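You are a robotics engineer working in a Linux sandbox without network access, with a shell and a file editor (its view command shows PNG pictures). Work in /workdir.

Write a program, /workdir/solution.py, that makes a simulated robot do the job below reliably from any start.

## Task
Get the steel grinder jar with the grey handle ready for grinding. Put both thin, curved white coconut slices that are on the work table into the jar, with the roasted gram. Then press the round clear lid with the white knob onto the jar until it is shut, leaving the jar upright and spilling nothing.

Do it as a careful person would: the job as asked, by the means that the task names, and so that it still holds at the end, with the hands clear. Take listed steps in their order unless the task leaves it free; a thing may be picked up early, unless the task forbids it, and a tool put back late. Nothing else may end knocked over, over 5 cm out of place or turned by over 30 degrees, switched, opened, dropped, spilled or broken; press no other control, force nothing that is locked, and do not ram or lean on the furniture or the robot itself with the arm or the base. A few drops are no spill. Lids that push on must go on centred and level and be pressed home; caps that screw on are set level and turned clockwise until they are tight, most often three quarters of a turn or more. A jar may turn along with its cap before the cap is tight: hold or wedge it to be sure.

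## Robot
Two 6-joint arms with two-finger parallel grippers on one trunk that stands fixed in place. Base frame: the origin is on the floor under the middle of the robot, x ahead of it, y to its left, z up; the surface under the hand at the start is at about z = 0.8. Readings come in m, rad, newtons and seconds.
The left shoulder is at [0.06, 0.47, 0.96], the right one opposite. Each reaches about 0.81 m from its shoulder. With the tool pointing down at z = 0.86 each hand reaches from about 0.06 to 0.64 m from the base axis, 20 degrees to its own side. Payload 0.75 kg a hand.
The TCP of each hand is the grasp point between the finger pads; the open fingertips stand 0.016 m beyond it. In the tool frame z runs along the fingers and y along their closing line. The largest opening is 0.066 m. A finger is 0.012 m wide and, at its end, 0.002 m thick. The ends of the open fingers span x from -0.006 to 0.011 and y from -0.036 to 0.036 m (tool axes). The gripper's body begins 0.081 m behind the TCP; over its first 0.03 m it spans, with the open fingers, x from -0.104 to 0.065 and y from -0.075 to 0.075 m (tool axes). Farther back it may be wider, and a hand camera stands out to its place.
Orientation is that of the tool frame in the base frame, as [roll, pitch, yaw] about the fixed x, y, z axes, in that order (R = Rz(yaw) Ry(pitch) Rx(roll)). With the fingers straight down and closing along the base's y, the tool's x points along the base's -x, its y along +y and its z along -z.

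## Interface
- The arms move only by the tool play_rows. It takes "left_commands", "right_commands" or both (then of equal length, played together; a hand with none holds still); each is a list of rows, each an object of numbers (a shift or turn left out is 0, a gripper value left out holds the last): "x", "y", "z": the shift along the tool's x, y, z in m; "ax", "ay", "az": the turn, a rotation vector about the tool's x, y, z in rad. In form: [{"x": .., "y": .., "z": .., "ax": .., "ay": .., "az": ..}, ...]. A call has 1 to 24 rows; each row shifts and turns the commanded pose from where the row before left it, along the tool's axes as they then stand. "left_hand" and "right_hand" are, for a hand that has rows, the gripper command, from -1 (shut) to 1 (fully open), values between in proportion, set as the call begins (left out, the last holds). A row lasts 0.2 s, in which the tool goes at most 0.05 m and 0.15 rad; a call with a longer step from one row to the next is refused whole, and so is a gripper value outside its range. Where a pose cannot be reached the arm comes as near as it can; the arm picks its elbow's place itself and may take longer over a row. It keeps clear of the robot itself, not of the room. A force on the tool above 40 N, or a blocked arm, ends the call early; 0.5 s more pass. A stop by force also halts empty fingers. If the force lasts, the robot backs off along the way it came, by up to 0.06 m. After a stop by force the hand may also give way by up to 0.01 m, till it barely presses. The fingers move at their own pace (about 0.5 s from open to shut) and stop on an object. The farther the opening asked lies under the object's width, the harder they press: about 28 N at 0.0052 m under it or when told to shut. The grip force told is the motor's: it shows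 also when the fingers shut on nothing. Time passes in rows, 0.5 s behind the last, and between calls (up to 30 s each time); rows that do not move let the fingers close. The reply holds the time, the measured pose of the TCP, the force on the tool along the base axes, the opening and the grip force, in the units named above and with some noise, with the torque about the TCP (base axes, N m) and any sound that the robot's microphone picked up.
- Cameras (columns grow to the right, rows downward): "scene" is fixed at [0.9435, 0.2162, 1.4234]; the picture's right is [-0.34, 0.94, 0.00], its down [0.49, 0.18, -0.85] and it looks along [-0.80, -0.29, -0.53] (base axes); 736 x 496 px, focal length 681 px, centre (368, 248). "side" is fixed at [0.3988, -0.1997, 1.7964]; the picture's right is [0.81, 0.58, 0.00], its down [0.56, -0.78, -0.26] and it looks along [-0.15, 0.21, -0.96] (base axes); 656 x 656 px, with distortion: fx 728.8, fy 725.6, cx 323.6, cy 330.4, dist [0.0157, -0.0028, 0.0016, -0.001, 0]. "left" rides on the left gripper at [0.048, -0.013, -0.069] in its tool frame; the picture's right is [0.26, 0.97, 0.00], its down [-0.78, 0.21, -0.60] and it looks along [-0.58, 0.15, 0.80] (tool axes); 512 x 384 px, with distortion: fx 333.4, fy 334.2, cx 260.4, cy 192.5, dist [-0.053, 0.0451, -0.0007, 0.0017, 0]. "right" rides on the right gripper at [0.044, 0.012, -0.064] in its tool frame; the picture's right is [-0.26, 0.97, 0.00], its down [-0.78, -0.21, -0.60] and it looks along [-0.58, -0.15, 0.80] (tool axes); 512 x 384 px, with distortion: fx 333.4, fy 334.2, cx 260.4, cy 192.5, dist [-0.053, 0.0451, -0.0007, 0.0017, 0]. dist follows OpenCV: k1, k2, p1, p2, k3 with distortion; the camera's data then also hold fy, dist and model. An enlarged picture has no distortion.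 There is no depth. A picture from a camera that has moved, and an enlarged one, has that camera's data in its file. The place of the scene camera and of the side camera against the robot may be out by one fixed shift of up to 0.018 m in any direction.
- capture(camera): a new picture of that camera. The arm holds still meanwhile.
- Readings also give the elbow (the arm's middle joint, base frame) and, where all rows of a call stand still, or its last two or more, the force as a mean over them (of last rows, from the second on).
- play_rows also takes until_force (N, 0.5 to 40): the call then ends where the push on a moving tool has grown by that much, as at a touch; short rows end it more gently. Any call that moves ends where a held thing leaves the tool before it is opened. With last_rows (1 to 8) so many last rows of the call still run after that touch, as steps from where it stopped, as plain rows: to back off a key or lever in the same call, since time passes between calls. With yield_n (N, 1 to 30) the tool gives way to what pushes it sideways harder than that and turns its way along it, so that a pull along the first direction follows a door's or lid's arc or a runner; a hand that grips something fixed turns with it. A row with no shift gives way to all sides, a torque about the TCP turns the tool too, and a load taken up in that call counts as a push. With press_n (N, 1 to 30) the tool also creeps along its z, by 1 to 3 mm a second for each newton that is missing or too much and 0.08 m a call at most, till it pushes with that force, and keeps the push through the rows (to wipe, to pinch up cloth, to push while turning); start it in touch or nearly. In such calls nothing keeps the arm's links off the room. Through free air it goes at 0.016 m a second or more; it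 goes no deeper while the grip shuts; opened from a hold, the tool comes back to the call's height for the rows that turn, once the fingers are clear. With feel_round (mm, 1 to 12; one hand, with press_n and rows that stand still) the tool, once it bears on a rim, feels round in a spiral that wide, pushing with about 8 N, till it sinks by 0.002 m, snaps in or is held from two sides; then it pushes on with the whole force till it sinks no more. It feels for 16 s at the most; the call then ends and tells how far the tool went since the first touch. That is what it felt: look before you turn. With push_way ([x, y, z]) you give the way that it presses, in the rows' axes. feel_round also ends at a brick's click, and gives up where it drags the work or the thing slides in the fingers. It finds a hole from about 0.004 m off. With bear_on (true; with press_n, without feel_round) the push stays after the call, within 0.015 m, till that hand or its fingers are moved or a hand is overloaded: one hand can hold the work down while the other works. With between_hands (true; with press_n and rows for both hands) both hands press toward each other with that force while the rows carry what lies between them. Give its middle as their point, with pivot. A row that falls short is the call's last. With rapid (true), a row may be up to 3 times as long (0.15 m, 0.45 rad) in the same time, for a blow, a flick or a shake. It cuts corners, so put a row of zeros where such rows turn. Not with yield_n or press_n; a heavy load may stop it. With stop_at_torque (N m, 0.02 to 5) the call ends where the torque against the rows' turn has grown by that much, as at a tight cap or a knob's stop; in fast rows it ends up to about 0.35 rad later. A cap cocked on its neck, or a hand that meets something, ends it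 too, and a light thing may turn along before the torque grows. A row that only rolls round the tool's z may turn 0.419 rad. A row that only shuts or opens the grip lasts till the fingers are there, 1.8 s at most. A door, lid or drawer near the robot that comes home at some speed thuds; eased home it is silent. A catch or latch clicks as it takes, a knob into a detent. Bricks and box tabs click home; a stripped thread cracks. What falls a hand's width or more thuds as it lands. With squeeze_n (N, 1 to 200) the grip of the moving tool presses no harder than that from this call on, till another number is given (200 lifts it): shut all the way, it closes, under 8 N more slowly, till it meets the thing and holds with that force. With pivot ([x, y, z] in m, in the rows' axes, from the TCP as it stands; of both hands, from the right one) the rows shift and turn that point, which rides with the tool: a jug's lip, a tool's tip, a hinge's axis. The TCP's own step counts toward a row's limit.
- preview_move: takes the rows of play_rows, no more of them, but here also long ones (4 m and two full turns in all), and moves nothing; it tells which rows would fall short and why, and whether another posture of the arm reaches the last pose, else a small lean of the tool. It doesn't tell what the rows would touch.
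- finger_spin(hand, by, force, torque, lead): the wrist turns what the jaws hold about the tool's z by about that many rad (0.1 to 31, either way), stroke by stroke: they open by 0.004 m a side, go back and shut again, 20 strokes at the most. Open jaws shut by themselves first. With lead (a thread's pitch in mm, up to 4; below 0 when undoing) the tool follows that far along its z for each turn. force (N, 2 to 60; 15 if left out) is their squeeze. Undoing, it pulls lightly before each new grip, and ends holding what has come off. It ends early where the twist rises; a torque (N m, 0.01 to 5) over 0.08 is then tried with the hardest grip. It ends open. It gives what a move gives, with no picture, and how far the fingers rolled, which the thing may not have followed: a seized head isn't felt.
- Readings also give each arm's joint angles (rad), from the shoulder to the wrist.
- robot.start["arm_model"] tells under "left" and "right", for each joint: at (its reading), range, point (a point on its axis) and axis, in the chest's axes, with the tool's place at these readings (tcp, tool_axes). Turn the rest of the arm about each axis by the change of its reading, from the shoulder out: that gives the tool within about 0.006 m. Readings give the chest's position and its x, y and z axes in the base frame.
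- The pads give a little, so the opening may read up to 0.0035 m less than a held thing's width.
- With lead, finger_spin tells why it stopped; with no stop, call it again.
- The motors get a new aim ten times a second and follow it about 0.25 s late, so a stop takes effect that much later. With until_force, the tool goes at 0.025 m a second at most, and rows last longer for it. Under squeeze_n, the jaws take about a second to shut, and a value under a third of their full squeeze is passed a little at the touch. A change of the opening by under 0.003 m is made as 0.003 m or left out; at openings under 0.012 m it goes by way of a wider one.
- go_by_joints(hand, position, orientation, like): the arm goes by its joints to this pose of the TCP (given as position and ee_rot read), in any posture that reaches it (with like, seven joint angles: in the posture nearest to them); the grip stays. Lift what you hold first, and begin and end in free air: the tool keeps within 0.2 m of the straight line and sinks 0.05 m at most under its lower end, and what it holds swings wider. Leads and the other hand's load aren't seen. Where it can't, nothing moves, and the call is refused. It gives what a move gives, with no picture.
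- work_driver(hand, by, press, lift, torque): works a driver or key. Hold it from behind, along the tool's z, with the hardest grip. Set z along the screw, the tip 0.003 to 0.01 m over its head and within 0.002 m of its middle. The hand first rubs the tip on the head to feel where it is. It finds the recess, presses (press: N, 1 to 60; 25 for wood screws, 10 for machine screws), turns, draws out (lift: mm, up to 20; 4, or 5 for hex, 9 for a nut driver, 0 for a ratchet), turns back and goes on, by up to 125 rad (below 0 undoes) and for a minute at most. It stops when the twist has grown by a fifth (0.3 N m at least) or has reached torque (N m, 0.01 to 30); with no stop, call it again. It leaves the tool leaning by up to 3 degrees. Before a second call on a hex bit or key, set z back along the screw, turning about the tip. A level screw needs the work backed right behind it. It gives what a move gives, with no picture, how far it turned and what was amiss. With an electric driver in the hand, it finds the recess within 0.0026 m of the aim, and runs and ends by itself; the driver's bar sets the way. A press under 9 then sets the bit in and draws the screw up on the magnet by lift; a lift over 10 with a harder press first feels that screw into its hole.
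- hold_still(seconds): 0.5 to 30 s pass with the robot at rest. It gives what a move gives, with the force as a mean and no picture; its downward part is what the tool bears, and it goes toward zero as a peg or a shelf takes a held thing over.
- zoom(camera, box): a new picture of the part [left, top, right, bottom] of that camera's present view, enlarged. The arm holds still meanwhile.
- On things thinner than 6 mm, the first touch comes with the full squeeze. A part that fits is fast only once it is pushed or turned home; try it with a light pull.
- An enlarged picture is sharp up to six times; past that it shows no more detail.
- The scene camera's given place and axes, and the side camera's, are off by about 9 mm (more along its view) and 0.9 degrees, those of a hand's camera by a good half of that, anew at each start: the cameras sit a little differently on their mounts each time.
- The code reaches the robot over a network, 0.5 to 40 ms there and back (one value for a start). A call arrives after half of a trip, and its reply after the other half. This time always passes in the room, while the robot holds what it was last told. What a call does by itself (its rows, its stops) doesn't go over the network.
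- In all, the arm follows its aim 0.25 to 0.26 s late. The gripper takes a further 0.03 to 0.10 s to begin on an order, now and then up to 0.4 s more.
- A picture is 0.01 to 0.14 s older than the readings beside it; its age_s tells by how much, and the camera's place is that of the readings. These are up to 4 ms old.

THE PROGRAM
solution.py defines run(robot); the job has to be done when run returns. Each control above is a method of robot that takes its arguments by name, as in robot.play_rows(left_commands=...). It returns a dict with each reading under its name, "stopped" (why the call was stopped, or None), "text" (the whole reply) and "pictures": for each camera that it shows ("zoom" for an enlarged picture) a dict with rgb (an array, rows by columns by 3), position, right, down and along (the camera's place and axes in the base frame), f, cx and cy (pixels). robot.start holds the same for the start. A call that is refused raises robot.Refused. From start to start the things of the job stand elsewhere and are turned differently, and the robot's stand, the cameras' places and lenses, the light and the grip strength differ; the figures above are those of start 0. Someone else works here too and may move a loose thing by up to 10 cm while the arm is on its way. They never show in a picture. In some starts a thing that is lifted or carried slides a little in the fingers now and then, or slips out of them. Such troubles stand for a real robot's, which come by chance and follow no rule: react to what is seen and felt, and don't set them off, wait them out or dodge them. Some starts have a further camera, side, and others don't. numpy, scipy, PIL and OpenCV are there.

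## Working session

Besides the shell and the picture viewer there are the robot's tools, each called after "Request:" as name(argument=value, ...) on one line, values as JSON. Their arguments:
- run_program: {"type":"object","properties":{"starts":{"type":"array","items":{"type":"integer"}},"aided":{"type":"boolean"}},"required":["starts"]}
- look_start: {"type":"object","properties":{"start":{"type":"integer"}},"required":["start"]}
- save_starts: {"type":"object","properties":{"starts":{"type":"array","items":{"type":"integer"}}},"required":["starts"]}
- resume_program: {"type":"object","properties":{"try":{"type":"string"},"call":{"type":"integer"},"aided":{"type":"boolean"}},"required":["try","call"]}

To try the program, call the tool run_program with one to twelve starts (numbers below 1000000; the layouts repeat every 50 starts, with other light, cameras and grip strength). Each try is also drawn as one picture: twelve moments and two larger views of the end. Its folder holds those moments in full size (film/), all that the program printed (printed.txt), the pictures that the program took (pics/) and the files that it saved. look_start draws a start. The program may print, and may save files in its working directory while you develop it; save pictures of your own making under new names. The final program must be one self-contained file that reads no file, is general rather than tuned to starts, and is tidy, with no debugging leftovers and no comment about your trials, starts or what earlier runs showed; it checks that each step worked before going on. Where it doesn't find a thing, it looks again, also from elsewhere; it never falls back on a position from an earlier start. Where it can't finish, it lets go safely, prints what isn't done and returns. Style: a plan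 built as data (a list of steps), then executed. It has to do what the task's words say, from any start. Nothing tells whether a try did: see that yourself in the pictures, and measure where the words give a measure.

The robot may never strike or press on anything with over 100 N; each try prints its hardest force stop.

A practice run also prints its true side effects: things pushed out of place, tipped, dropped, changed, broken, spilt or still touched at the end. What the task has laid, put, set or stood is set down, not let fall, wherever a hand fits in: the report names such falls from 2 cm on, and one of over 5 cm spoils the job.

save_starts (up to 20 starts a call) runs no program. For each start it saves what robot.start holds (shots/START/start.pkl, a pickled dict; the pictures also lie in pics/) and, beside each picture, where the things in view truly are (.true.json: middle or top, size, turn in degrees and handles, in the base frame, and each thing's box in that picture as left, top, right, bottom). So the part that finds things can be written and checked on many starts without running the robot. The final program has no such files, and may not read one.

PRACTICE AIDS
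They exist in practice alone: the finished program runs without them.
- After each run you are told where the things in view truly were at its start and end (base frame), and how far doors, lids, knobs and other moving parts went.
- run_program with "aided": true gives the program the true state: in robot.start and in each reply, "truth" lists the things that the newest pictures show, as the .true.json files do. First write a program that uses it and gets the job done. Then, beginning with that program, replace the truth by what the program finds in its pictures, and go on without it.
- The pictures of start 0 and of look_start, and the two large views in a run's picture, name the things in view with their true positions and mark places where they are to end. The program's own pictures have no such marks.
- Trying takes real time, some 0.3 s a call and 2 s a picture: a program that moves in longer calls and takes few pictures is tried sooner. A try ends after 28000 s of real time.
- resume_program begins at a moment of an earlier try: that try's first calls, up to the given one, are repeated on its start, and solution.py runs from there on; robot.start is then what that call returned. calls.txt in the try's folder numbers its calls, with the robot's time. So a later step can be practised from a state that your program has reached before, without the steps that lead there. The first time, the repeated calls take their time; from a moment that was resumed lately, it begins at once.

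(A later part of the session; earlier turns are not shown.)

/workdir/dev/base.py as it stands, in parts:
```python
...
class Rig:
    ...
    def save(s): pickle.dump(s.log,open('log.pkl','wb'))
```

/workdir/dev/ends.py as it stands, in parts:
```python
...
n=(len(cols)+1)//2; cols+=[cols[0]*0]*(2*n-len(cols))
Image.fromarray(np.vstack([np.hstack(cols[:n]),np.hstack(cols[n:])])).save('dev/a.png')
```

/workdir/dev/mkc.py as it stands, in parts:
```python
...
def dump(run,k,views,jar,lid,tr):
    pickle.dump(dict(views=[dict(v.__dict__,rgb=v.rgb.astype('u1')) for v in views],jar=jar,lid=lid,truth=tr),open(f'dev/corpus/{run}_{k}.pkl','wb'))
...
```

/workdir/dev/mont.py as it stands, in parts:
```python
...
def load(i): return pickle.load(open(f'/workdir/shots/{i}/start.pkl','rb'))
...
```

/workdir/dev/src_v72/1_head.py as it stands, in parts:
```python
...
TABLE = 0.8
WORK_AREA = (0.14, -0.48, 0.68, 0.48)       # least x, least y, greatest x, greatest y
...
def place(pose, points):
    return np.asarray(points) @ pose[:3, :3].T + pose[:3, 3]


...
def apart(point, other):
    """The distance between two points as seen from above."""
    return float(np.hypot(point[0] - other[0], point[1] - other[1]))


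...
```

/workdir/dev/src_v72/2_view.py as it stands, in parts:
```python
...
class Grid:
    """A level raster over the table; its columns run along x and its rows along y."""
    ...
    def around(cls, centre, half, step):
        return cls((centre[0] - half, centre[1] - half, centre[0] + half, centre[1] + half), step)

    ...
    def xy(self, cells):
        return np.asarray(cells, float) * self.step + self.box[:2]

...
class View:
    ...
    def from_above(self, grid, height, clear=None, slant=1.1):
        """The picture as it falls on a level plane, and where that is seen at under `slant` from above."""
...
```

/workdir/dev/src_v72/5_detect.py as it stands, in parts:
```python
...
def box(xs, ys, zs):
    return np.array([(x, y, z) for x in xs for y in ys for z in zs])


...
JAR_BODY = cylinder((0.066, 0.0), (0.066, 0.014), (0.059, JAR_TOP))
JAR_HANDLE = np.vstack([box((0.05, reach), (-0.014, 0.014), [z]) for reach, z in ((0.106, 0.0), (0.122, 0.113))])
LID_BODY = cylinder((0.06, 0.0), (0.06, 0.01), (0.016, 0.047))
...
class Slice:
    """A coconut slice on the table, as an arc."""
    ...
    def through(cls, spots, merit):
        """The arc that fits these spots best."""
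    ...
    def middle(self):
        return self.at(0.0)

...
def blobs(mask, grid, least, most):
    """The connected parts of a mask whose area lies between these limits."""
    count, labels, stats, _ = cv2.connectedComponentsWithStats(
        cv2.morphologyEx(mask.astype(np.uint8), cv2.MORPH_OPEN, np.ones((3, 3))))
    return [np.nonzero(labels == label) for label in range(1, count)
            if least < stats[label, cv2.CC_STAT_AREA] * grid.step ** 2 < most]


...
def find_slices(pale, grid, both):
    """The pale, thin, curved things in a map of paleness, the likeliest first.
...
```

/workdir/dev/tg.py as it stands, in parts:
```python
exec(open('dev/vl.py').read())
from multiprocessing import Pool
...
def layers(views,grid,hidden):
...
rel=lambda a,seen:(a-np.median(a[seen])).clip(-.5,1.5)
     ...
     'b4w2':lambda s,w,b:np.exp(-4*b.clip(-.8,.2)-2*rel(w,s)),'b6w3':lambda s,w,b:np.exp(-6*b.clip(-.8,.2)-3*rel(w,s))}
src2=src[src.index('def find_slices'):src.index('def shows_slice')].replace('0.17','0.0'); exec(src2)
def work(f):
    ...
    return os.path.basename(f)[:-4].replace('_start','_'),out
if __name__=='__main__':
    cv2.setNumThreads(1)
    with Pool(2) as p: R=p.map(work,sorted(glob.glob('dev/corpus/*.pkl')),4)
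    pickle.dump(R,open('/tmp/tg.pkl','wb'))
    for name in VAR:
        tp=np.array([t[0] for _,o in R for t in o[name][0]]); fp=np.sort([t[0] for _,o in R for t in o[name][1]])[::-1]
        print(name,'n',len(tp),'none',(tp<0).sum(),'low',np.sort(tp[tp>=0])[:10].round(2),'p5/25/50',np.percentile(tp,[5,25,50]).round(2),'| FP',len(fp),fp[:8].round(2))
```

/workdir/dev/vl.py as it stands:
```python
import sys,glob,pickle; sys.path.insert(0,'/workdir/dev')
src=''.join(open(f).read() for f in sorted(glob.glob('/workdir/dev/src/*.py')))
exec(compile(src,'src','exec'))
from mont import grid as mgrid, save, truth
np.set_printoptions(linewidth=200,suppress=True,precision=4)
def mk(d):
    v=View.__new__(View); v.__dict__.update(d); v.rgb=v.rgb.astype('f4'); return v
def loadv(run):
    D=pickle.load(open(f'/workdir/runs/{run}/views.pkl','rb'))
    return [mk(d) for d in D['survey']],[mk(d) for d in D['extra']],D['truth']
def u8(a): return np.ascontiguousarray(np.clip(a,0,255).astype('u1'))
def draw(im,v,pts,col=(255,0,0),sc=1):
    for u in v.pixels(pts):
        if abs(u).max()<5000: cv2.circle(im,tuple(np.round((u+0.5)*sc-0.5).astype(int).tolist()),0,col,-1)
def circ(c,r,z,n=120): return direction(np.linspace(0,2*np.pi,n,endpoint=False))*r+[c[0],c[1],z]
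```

```bash
cd /workdir; rm dev/corpus/036_*; cat > dev/tg2.py <<'EOF'
exec(open('dev/tg.py').read().split("VAR=")[0])
def work(f):
    D=pickle.load(open(f,'rb')); views=[mk(d) for d in D['views']]
    L=list(layers(views,G,(place(D['jar'],JAR_BODY),place(D['jar'],JAR_HANDLE),place(D['lid'],LID_BODY)))); count=sum(l[0].astype('u1') for l in L)
    out=dict(name=os.path.basename(f)[:-4].replace('_start','_'),truth=D['truth'],count=count)
    for name,W in (('old',[s*np.exp(-3*rel(w,s)) for s,_,w,_,b in L]),('b7',[s*np.exp(-7*b.clip(-.4,.2)) for s,_,w,_,b in L])):
        av=lambda fn:((count>1)*sum(k*fn(l) for k,l in zip(W,L))/np.maximum(sum(W),1e-6)).astype('f2')
        out[name]=av(lambda l:l[1]-l[2]),av(lambda l:l[3]-l[4]),av(lambda l:l[3])
    pickle.dump(out,open(f.replace('corpus','maps'),'wb'))
if __name__=='__main__':
    cv2.setNumThreads(1); os.makedirs('dev/maps',exist_ok=True)
    with Pool(2) as p: p.map(work,sorted(glob.glob('dev/corpus/*.pkl')),4)
EOF
time OMP_NUM_THREADS=1 OPENBLAS_NUM_THREADS=1 timeout 570 python3 dev/tg2.py 2>&1 | tail -12
cat > /tmp/t.py <<'EOF'
exec(open('dev/vl.py').read())
g=Grid(WORK_AREA,.001); ims=[]
for n,c in (('087_start116_1',(.507,-.118)),('054_start41_0',(.492,-.132)),('050_start12_2',(.401,.006)),('051_start7_1',(.555,-.44)),('079_start30_3',(.555,-.44)),('049_start4_1',(.632,-.141)),('049_start21_0',(.539,-.339)),('037_start17_1',(.542,-.396))):
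    D=pickle.load(open(f'dev/maps/{n}.pkl','rb')); a,b=np.round((np.array(c)-g.box[:2])/g.step).astype(int)
    cut=lambda m,k,o=0:cv2.resize(u8(np.dstack([np.pad(m.astype('f4'),50)[b:b+100,a:a+100]*k+o]*3)),(180,180))
    w,bl,ab=D['b7']; ims.append(np.vstack([cut(D['old'][0],300),cut(w,300),cut(w+bl,200),cut(ab,300,200)]))
save('dev/a.png',np.hstack(ims))
EOF
python3 /tmp/t.py
```

```text
real	3m51.980s
user	7m7.207s
sys	0m28.732s
```

View /workdir/dev/a.png

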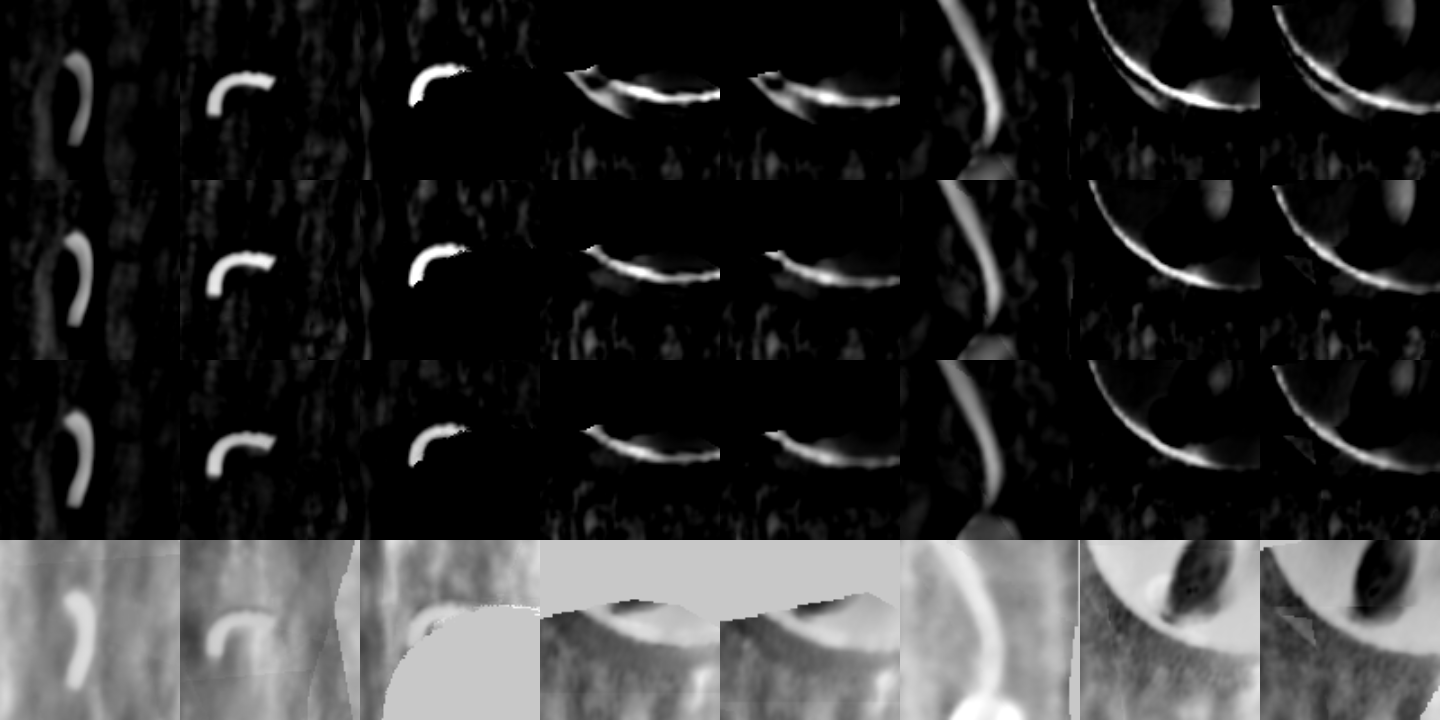

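```bash
cd /workdir; cat > dev/tg3.py <<'EOF'
exec(open('dev/vl.py').read())
from multiprocessing import Pool
G=Grid(WORK_AREA,0.001)
exec(src[src.index('def find_slices'):src.index('def shows_slice')].replace('0.17','0.0'))
_m=merit_of; FE={}
def merit_of(pale,blob,level,step):
    r0,c0=max(blob[0].min()-25,0),max(blob[1].min()-25,0); win=np.s_[r0:blob[0].max()+26,c0:blob[1].max()+26]
    blob=(blob[0]-r0,blob[1]-c0); pale=pale[win]; m=_m(pale,blob,level,step)
    own=np.zeros(pale.shape,bool); own[blob]=True; d=cv2.distanceTransform((~own).astype('u1'),cv2.DIST_L2,3)*step
    b=CUR['blue'][win]; ring=(d>.004)&(d<.012)&CUR['ok'][win]; med=np.median(pale[blob])
    lab=cv2.connectedComponents((pale>.4*med).astype('u1'))[1]; reach=d[lab==np.bincount(lab[blob]).argmax()].max()
    FE[m]=[med,np.median(b[blob])-np.percentile(b[ring],75) if ring.any() else 0,reach*1e3,(~CUR['ok'][win][d<.008]).mean()]
    return m
CUR={}
VAR={'old':('old',1,0),'b7':('b7',1,0),'b7+.5':('b7',.85,.43),'b7+1':('b7',.72,.72),'old+1':('old',.72,.72)}
def work(f):
    D=pickle.load(open(f,'rb')); out={}
    for name,(k,a,b) in VAR.items():
        w,bl,ab=(x.astype('f8') for x in D[k]); CUR.update(blue=ab,ok=D['count']>1); F=find_slices(a*w+b*bl,G,False)
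        row=lambda a:(a.merit,a.radius*1e3,a.length*1e3,a.width*1e3,*a.middle[:2],*FE[a.merit])
        out[name]=[max([row(a) for a in F if apart(a.middle,c)<.02],default=(-1,0,0,0,*c[:2],0,0,0,0)) for c in D['truth']],[row(a) for a in F if all(apart(a.middle,c)>=.024 for c in D['truth'])]
    return D['name'],out
if __name__=='__main__':
    cv2.setNumThreads(1); np.set_printoptions(precision=2)
    with Pool(2) as p: R=p.map(work,sorted(glob.glob('dev/maps/*.pkl')),4)
    pickle.dump(R,open('/tmp/tg.pkl','wb'))
    for name in VAR:
        T=np.array([t for _,o in R for t in o[name][0]]); tp=T[:,0]; fp=np.sort([t[0] for _,o in R for t in o[name][1]])[::-1]
        print(name,'n',len(tp),'none',[r for r,o in R for t in o[name][0] if t[0]<0],'low',np.sort(tp[tp>=0])[:10],'p5/25/50',np.percentile(tp,[5,25,50]),'| FP',len(fp),fp[:12])
        print(np.percentile(T[tp>0][:,[1,2,3,6,7,8,9]],[0,1,50,99,100],axis=0).T.round(2).tolist())
EOF
time OMP_NUM_THREADS=1 OPENBLAS_NUM_THREADS=1 timeout 570 python3 dev/tg3.py 2>&1 | tail -12
```

```text
old n 364 none ['050_12_2', '051_12_2', '051_12_4', '054_41_0'] low [0.12 0.13 0.13 0.18 0.19 0.2  0.21 0.21 0.21 0.22] p5/25/50 [0.24 0.37 0.46] | FP 28 [0.27 0.24 0.19 0.17 0.11 0.11 0.11 0.09 0.09 0.06 0.05 0.05]
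[[17.1, 17.63, 34.16, 62.68, 87.65], [37.6, 42.03, 51.26, 57.49, 58.59], [6.04, 6.3, 7.94, 10.06, 10.43], [0.34, 0.37, 0.65, 0.83, 0.85], [0.01, 0.03, 0.17, 0.3, 0.32], [0.96, 0.96, 0.96, 5.23, 23.88], [0.0, 0.0, 0.0, 0.14, 0.28]]
b7 n 364 none ['050_12_2', '051_12_2', '051_12_4', '054_41_0'] low [0.17 0.17 0.18 0.24 0.24 0.24 0.24 0.26 0.26 0.26] p5/25/50 [0.29 0.38 0.48] | FP 49 [0.4  0.33 0.29 0.29 0.29 0.28 0.27 0.26 0.25 0.25 0.2  0.2 ]
[[17.03, 17.72, 34.57, 65.04, 74.83], [36.3, 40.41, 52.37, 57.47, 58.26], [6.09, 6.58, 8.19, 10.03, 10.92], [0.48, 0.5, 0.67, 0.87, 0.88], [-0.0, 0.04, 0.21, 0.31, 0.33], [0.96, 0.96, 0.96, 6.51, 24.29], [0.0, 0.0, 0.0, 0.14, 0.28]]
b7+.5 n 364 none ['050_12_2', '051_12_2', '051_12_4', '054_41_0'] low [0.22 0.24 0.25 0.26 0.26 0.26 0.28 0.29 0.29 0.3 ] p5/25/50 [0.33 0.42 0.5 ] | FP 52 [0.37 0.34 0.28 0.27 0.27 0.25 0.25 0.25 0.22 0.21 0.2  0.2 ]
[[17.2, 17.79, 34.3, 65.15, 70.05], [36.64, 39.73, 52.73, 57.38, 58.22], [6.26, 6.57, 8.27, 10.01, 11.09], [0.49, 0.5, 0.66, 0.83, 0.85], [-0.0, 0.04, 0.21, 0.31, 0.33], [0.96, 0.96, 0.96, 4.7, 19.8], [0.0, 0.0, 0.0, 0.13, 0.28]]
b7+1 n 364 none ['050_12_2', '051_12_2', '051_12_4', '054_41_0'] low [0.21 0.25 0.27 0.29 0.29 0.29 0.29 0.29 0.3  0.3 ] p5/25/50 [0.31 0.41 0.48] | FP 63 [0.35 0.26 0.26 0.25 0.23 0.22 0.2  0.2  0.18 0.18 0.18 0.18]
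[[17.08, 17.75, 34.18, 63.49, 69.29], [36.89, 39.43, 52.7, 57.29, 57.84], [6.3, 6.57, 8.23, 10.03, 11.1], [0.47, 0.48, 0.64, 0.78, 0.82], [-0.01, 0.05, 0.21, 0.31, 0.33], [0.96, 0.96, 0.96, 6.54, 16.94], [0.0, 0.0, 0.0, 0.12, 0.28]]
old+1 n 364 none ['050_12_2', '051_12_2', '051_12_4', '054_41_0'] low [0.17 0.2  0.2  0.21 0.21 0.21 0.22 0.23 0.23 0.25] p5/25/50 [0.27 0.38 0.47] | FP 56 [0.24 0.21 0.19 0.16 0.15 0.14 0.14 0.12 0.11 0.11 0.11 0.11]
[[16.77, 17.79, 34.25, 63.7, 87.85], [37.08, 40.03, 51.72, 57.11, 57.72], [6.06, 6.33, 7.92, 9.95, 10.12], [0.34, 0.36, 0.62, 0.74, 0.77], [0.01, 0.03, 0.17, 0.29, 0.32], [0.96, 0.96, 0.96, 5.19, 7.39], [0.0, 0.0, 0.0, 0.12, 0.28]]
real	0m21.042s
user	0m39.420s
sys	0m1.546s
```

```bash
cd /workdir; python3 - <<'EOF'
import pickle,numpy as np
R=pickle.load(open('/tmp/tg.pkl','rb')); name='b7+.5'
f=lambda t:' '.join('%.2f'%x for x in t)
print('FP: merit R L W x y med ringblue reach hidden')
for m,r,t in sorted([(t[0],r,t) for r,o in R for t in o[name][1]])[::-1][:32]: print(r,f(t))
print('TP with reach')
for r,t in [(r,t) for r,o in R for t in o[name][0] if t[8]>3.5 or 0<t[7]<.06]: print(r,f(t))
EOF
cat > /tmp/t.py <<'EOF'
exec(open('dev/vl.py').read())
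g=Grid(WORK_AREA,.001)
for n,c in (('054_start41_0',(.492,-.132)),('050_start12_2',(.401,.006)),('051_start12_2',(.394,.011))):
    D=pickle.load(open(f'dev/maps/{n}.pkl','rb')); pale=(.85*D['b7'][0]+.43*D['b7'][1]).astype('f8'); print(n)
    for level in (.35,.25,.5):
        for b in blobs(pale>level,g,50e-6,5000e-6):
            sp=g.xy(np.transpose(b[::-1]))
            if apart(sp.mean(0),np.array(c))<.03:
                a=Slice.through(sp,merit_of(pale,b,level,g.step)); print('   ',level,len(sp),'R %.0f L %.0f W %.1f merit %.2f med %.2f'%(a.radius*1e3,a.length*1e3,a.width*1e3,a.merit,np.median(pale[b])),a.shaped,round(len(sp)*1e-6/a.length/a.width,2),a.middle[:2])
EOF
python3 /tmp/t.py; cat runs/054_start41/printed.txt
```

```text
FP: merit R L W x y med ringblue reach hidden
051_7_1 0.37 92.11 44.60 5.82 0.55 -0.44 0.56 0.06 24.70 0.11
051_7_2 0.34 96.11 49.67 5.65 0.56 -0.44 0.51 0.06 22.92 0.10
037_2_2 0.28 69.95 59.07 8.70 0.55 -0.44 0.43 0.17 5.19 0.19
079_30_3 0.27 74.47 41.19 6.31 0.55 -0.44 0.54 0.08 24.29 0.11
079_30_2 0.27 79.94 38.04 5.83 0.56 -0.44 0.53 0.05 24.29 0.09
079_30_1 0.25 91.90 49.76 7.14 0.56 -0.44 0.46 0.06 25.12 0.11
037_2_1 0.25 68.95 60.66 8.27 0.56 -0.44 0.43 0.13 5.19 0.17
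079_30_4 0.25 88.06 43.75 6.10 0.56 -0.44 0.49 0.04 6.69 0.10
037_17_1 0.22 91.92 59.22 5.19 0.54 -0.40 0.55 0.02 30.92 0.00
079_37_0 0.21 98.14 56.75 4.44 0.58 -0.40 0.53 0.03 29.26 0.00
049_2_2 0.20 77.99 55.85 6.22 0.55 -0.44 0.50 0.05 10.54 0.11
037_17_0 0.20 74.60 54.06 5.31 0.54 -0.40 0.55 0.00 32.16 0.00
037_17_3 0.19 87.07 61.86 5.14 0.54 -0.40 0.52 0.01 30.09 0.00
049_21_0 0.18 79.47 54.76 5.74 0.54 -0.34 0.64 -0.01 30.92 0.00
051_10_0 0.18 94.95 56.32 5.04 0.54 -0.38 0.55 0.01 32.16 0.00
050_3_1 0.16 92.61 49.33 4.67 0.59 -0.38 0.53 0.02 17.10 0.00
050_3_3 0.14 93.09 53.46 4.79 0.59 -0.39 0.53 0.01 29.26 0.00
079_2_1 0.14 75.19 60.43 6.27 0.55 -0.44 0.47 0.01 13.69 0.09
049_21_1 0.14 98.86 61.28 5.37 0.53 -0.34 0.61 -0.01 4.78 0.00
046_4_2 0.13 94.22 58.51 5.42 0.54 -0.39 0.53 0.03 14.74 0.02
049_28_1 0.12 97.16 59.64 7.15 0.54 -0.39 0.46 0.16 4.78 0.10
084_110_0 0.12 93.98 61.50 5.95 0.54 -0.39 0.58 0.04 21.21 0.00
037_15_0 0.11 65.64 40.78 5.54 0.63 -0.24 0.41 0.06 30.09 0.00
049_25_2 0.11 58.73 40.96 5.08 0.63 -0.10 0.41 0.03 30.92 0.00
054_38_0 0.11 93.20 60.79 5.63 0.54 -0.38 0.53 -0.01 30.50 0.00
079_21_0 0.10 84.23 57.57 5.63 0.54 -0.34 0.62 -0.02 30.09 0.00
051_7_2 0.09 80.87 47.27 4.52 0.64 -0.20 0.41 0.02 30.92 0.00
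046_4_0 0.09 83.81 56.57 5.44 0.54 -0.39 0.52 0.05 9.96 0.03
050_12_1 0.08 93.60 53.26 5.61 0.54 -0.34 0.58 0.00 13.28 0.00
081_100_0 0.07 97.94 53.17 4.73 0.54 -0.39 0.48 0.03 26.94 0.00
037_5_0 0.07 89.42 54.74 5.68 0.58 -0.34 0.45 -0.01 28.43 0.00
081_101_0 0.07 98.17 58.98 5.18 0.54 -0.34 0.57 -0.01 30.50 0.00
TP with reach
037_25_3 0.30 66.81 36.64 6.26 0.55 -0.15 0.68 0.16 19.80 0.00
046_0_0 0.29 38.02 57.67 8.97 0.48 -0.20 0.55 0.17 4.78 0.00
046_0_1 0.26 41.19 54.66 8.33 0.46 -0.22 0.53 0.15 4.65 0.00
046_16_1 0.38 69.83 52.48 8.12 0.52 -0.14 0.62 0.22 3.82 0.00
046_9_0 0.45 37.34 55.76 8.56 0.49 -0.11 0.57 0.04 0.96 0.00
047_9_0 0.46 38.31 56.04 8.85 0.49 -0.11 0.58 0.05 0.96 0.00
050_0_0 0.30 37.18 58.22 9.07 0.48 -0.20 0.55 0.17 3.82 0.00
050_0_1 0.33 38.70 57.28 8.96 0.48 -0.20 0.57 0.17 3.82 0.00
050_0_2 0.35 40.26 56.95 9.05 0.48 -0.20 0.58 0.17 3.82 0.00
050_0_3 0.35 39.13 56.44 8.91 0.48 -0.20 0.57 0.16 3.82 0.00
050_0_4 0.34 38.27 57.33 8.98 0.48 -0.20 0.57 0.17 3.82 0.00
050_12_1 0.64 17.20 37.96 7.34 0.39 -0.01 0.74 0.16 4.23 0.11
051_10_1 0.29 50.86 53.79 7.22 0.51 -0.11 0.55 0.21 4.65 0.00
051_12_1 0.63 17.57 41.80 7.03 0.39 -0.01 0.73 0.16 3.82 0.16
051_12_3 0.58 19.74 38.72 6.52 0.38 0.00 0.68 0.15 3.82 0.28
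051_8_0 0.43 18.59 44.95 6.71 0.51 -0.15 0.59 0.05 0.96 0.00
051_8_1 0.40 18.33 44.89 6.97 0.51 -0.15 0.59 0.06 1.91 0.00
072_47_0 0.22 27.97 47.80 6.53 0.54 -0.04 0.50 0.03 8.05 0.00
079_37_2 0.45 48.31 51.21 8.59 0.50 -0.05 0.68 0.10 4.23 0.00
079_37_3 0.46 63.78 51.29 8.13 0.49 -0.14 0.66 0.11 4.65 0.00
079_44_1 0.28 38.77 50.90 7.41 0.50 -0.11 0.55 0.23 5.48 0.00
084_109_0 0.47 36.52 55.23 8.62 0.49 -0.11 0.59 0.05 0.96 0.00
084_113_0 0.49 18.45 46.70 7.81 0.45 -0.08 0.65 0.05 2.32 0.00
054_start41_0
    0.35 344 R 19 L 48 W 7.6 merit 0.52 med 0.68 True 0.94 [ 0.4697 -0.1374]
    0.25 389 R 19 L 49 W 8.5 merit 0.51 med 0.66 True 0.94 [ 0.4703 -0.1376]
    0.5 275 R 18 L 47 W 6.6 merit 0.53 med 0.71 True 0.9 [ 0.4695 -0.1371]
050_start12_2
    0.35 240 R 18 L 35 W 7.0 merit 0.65 med 0.76 False 0.97 [ 0.3877 -0.0021]
    0.25 258 R 19 L 35 W 7.3 merit 0.64 med 0.75 False 1.0 [ 0.3875 -0.002 ]
    0.5 199 R 17 L 34 W 6.0 merit 0.67 med 0.79 False 0.98 [ 0.3873 -0.0018]
051_start12_2
    0.35 179 R 24 L 29 W 6.2 merit 0.50 med 0.70 False 1.01 [0.3814 0.0042]
    0.25 205 R 22 L 29 W 7.1 merit 0.57 med 0.68 False 0.99 [0.3818 0.0035]
    0.5 146 R 23 L 28 W 5.2 merit 0.49 med 0.74 False 1.01 [0.3811 0.0045]
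put the first slice into the jar: the right arm was stopped in row 5 (right hand): the held thing left the tool; the commanded pose is now the measured one
Done: both slices are in the jar and its lid is shut.
```

```bash
cd /workdir; python3 - <<'EOF'
import pickle,numpy as np
np.set_printoptions(precision=2,suppress=True,linewidth=200)
R=pickle.load(open('/tmp/tg.pkl','rb'))
for name in ('b7+.5','b7+1','old+1'):
    T=np.array([t for r,o in R for t in o[name][0] if t[0]>0 and r!='037_25_3']); F=np.array([t for _,o in R for t in o[name][1]])
    for label,fn in (('plain',lambda X:X[:,0]),('reach+hid',lambda X:X[:,0]-.01*np.maximum(X[:,8]-4,0)-X[:,9]),
                     ('R+hid',lambda X:X[:,0]-.005*np.maximum(X[:,1]-55,0)-X[:,9]),('R',lambda X:X[:,0]-.005*np.maximum(X[:,1]-50,0)),
                     ('R+reach+hid',lambda X:X[:,0]-.003*np.maximum(X[:,1]-55,0)-.01*np.maximum(X[:,8]-4,0)-X[:,9])):
        print(name,label,'TP',np.sort(fn(T))[:8],'FP',np.sort(fn(F))[::-1][:8])
EOF
```

```text
b7+.5 plain TP [0.22 0.24 0.25 0.26 0.26 0.26 0.28 0.29] FP [0.37 0.34 0.28 0.27 0.27 0.25 0.25 0.25]
b7+.5 reach+hid TP [0.18 0.24 0.25 0.26 0.26 0.26 0.27 0.29] FP [0.13 0.12 0.08 0.07 0.05 0.05 0.03 0.03]
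b7+.5 R+hid TP [0.22 0.24 0.25 0.26 0.26 0.26 0.28 0.29] FP [0.1  0.09 0.08 0.06 0.06 0.06 0.06 0.05]
b7+.5 R TP [0.22 0.24 0.25 0.26 0.26 0.26 0.28 0.28] FP [0.18 0.16 0.15 0.15 0.12 0.11 0.07 0.06]
b7+.5 R+reach+hid TP [0.18 0.24 0.25 0.26 0.26 0.26 0.27 0.29] FP [ 0.03  0.03  0.02 -0.   -0.04 -0.06 -0.07 -0.08]
b7+1 plain TP [0.21 0.25 0.27 0.29 0.29 0.29 0.29 0.29] FP [0.35 0.26 0.26 0.25 0.23 0.22 0.2  0.2 ]
b7+1 reach+hid TP [0.18 0.23 0.25 0.26 0.27 0.27 0.27 0.29] FP [0.13 0.11 0.11 0.1  0.1  0.1  0.1  0.03]
b7+1 R+hid TP [0.21 0.25 0.27 0.27 0.28 0.29 0.29 0.29] FP [0.08 0.08 0.07 0.04 0.04 0.03 0.03 0.03]
b7+1 R TP [0.21 0.25 0.25 0.27 0.28 0.29 0.29 0.29] FP [0.18 0.15 0.13 0.09 0.07 0.05 0.03 0.03]
b7+1 R+reach+hid TP [0.18 0.22 0.25 0.26 0.27 0.27 0.27 0.29] FP [ 0.06  0.05  0.02  0.   -0.01 -0.01 -0.02 -0.03]
old+1 plain TP [0.17 0.2  0.2  0.21 0.21 0.21 0.22 0.23] FP [0.24 0.21 0.19 0.16 0.15 0.14 0.14 0.12]
old+1 reach+hid TP [0.17 0.17 0.2  0.21 0.21 0.21 0.22 0.23] FP [ 0.05  0.04  0.01 -0.   -0.01 -0.02 -0.02 -0.03]
old+1 R+hid TP [0.12 0.17 0.17 0.2  0.2  0.21 0.21 0.21] FP [0.16 0.11 0.07 0.06 0.06 0.06 0.05 0.05]
old+1 R TP [0.09 0.15 0.17 0.2  0.2  0.21 0.21 0.21] FP [0.16 0.09 0.08 0.05 0.05 0.05 0.03 0.03]
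old+1 R+reach+hid TP [0.17 0.17 0.17 0.2  0.21 0.21 0.21 0.22] FP [-0.04 -0.06 -0.06 -0.1  -0.1  -0.1  -0.11 -0.11]
```

```bash
cd /workdir; python3 - <<'EOF'
import pickle,numpy as np
np.set_printoptions(precision=2,suppress=True,linewidth=200)
R=pickle.load(open('/tmp/tg.pkl','rb'))
for name in ('b7+.5','b7+1'):
    P=[(r,np.array(a),np.array(b)) for r,o in R for a,b in zip(o['old'][0],o[name][0]) if a[0]>0 and b[0]>0]
    for lab,sel in (('tight',lambda a:a[1]<27),('gentle',lambda a:a[1]>=27)):
        d=np.array([np.r_[b[1:4]-a[1:4],1e3*np.hypot(*(b[4:6]-a[4:6]))] for r,a,b in P if sel(a)]); print(name,lab,len(d),'dR dL dW shift',np.percentile(d,[1,10,50,90,99],axis=0).T.round(1).tolist())
    print([(r,a[1:4].round(1).tolist(),b[1:4].round(1).tolist(),b[4:6].round(2).tolist()) for r,a,b in P if 22<b[1]<31 or 22<a[1]<31][:30])
EOF
cat > /tmp/t.py <<'EOF'
exec(open('dev/vl.py').read())
g=Grid(WORK_AREA,.001); ims=[]
for n,c in (('072_start47_0',(.54,-.04)),('037_start25_3',(.55,-.15)),('046_start0_1',(.46,-.22)),('079_start44_1',(.5,-.11))):
    D=pickle.load(open(f'dev/maps/{n}.pkl','rb')); c=np.array(c); a,b=np.round((c-g.box[:2])/g.step).astype(int)
    cut=lambda m,k,o=0:cv2.resize(u8(np.dstack([np.pad(m.astype('f4'),50)[b:b+100,a:a+100]*k+o]*3)),(200,200))
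    w,bl,ab=D['b7']; row=[cut(D['old'][0],300),cut(w+bl,216)]
    for v in map(mk,pickle.load(open(f'dev/corpus/{n}.pkl','rb'))['views']):
        rgb,seen=v.from_above(Grid.around(c,.05,.0005),TABLE+.004)
        if seen[80:120,80:120].any(): row.append(u8(rgb*(0.5+0.5*seen[...,None]))[:200,:200])
    ims.append(np.hstack((row+[row[0]*0]*8)[:8]))
save('dev/a.png',np.vstack(ims))
EOF
python3 /tmp/t.py
```

```text
b7+.5 tight 170 dR dL dW shift [[-0.4, -0.2, 0.1, 0.4, 0.8], [-0.7, -0.4, 0.2, 0.7, 1.3], [-0.3, -0.1, 0.2, 0.5, 0.9], [0.0, 0.1, 0.3, 0.6, 0.8]]
b7+.5 gentle 190 dR dL dW shift [[-18.4, -2.7, 0.3, 2.3, 7.0], [-2.7, -0.2, 0.5, 1.7, 3.5], [-0.5, -0.1, 0.3, 0.9, 1.5], [0.1, 0.1, 0.5, 1.6, 2.8]]
[('072_47_0', [37.2, 56.6, 7.4], [28.0, 47.8, 6.5], [0.54, -0.04])]
b7+1 tight 170 dR dL dW shift [[-0.6, -0.2, 0.1, 0.5, 0.8], [-1.1, -0.4, 0.3, 1.0, 1.5], [-0.5, -0.2, 0.2, 0.7, 1.1], [0.0, 0.1, 0.4, 0.7, 1.2]]
b7+1 gentle 190 dR dL dW shift [[-16.7, -2.7, 0.3, 2.7, 7.0], [-10.5, -0.3, 0.5, 2.1, 3.6], [-0.6, -0.2, 0.2, 1.0, 1.6], [0.1, 0.2, 0.6, 1.8, 5.3]]
[('072_47_0', [37.2, 56.6, 7.4], [28.5, 46.9, 6.3], [0.54, -0.04])]
```

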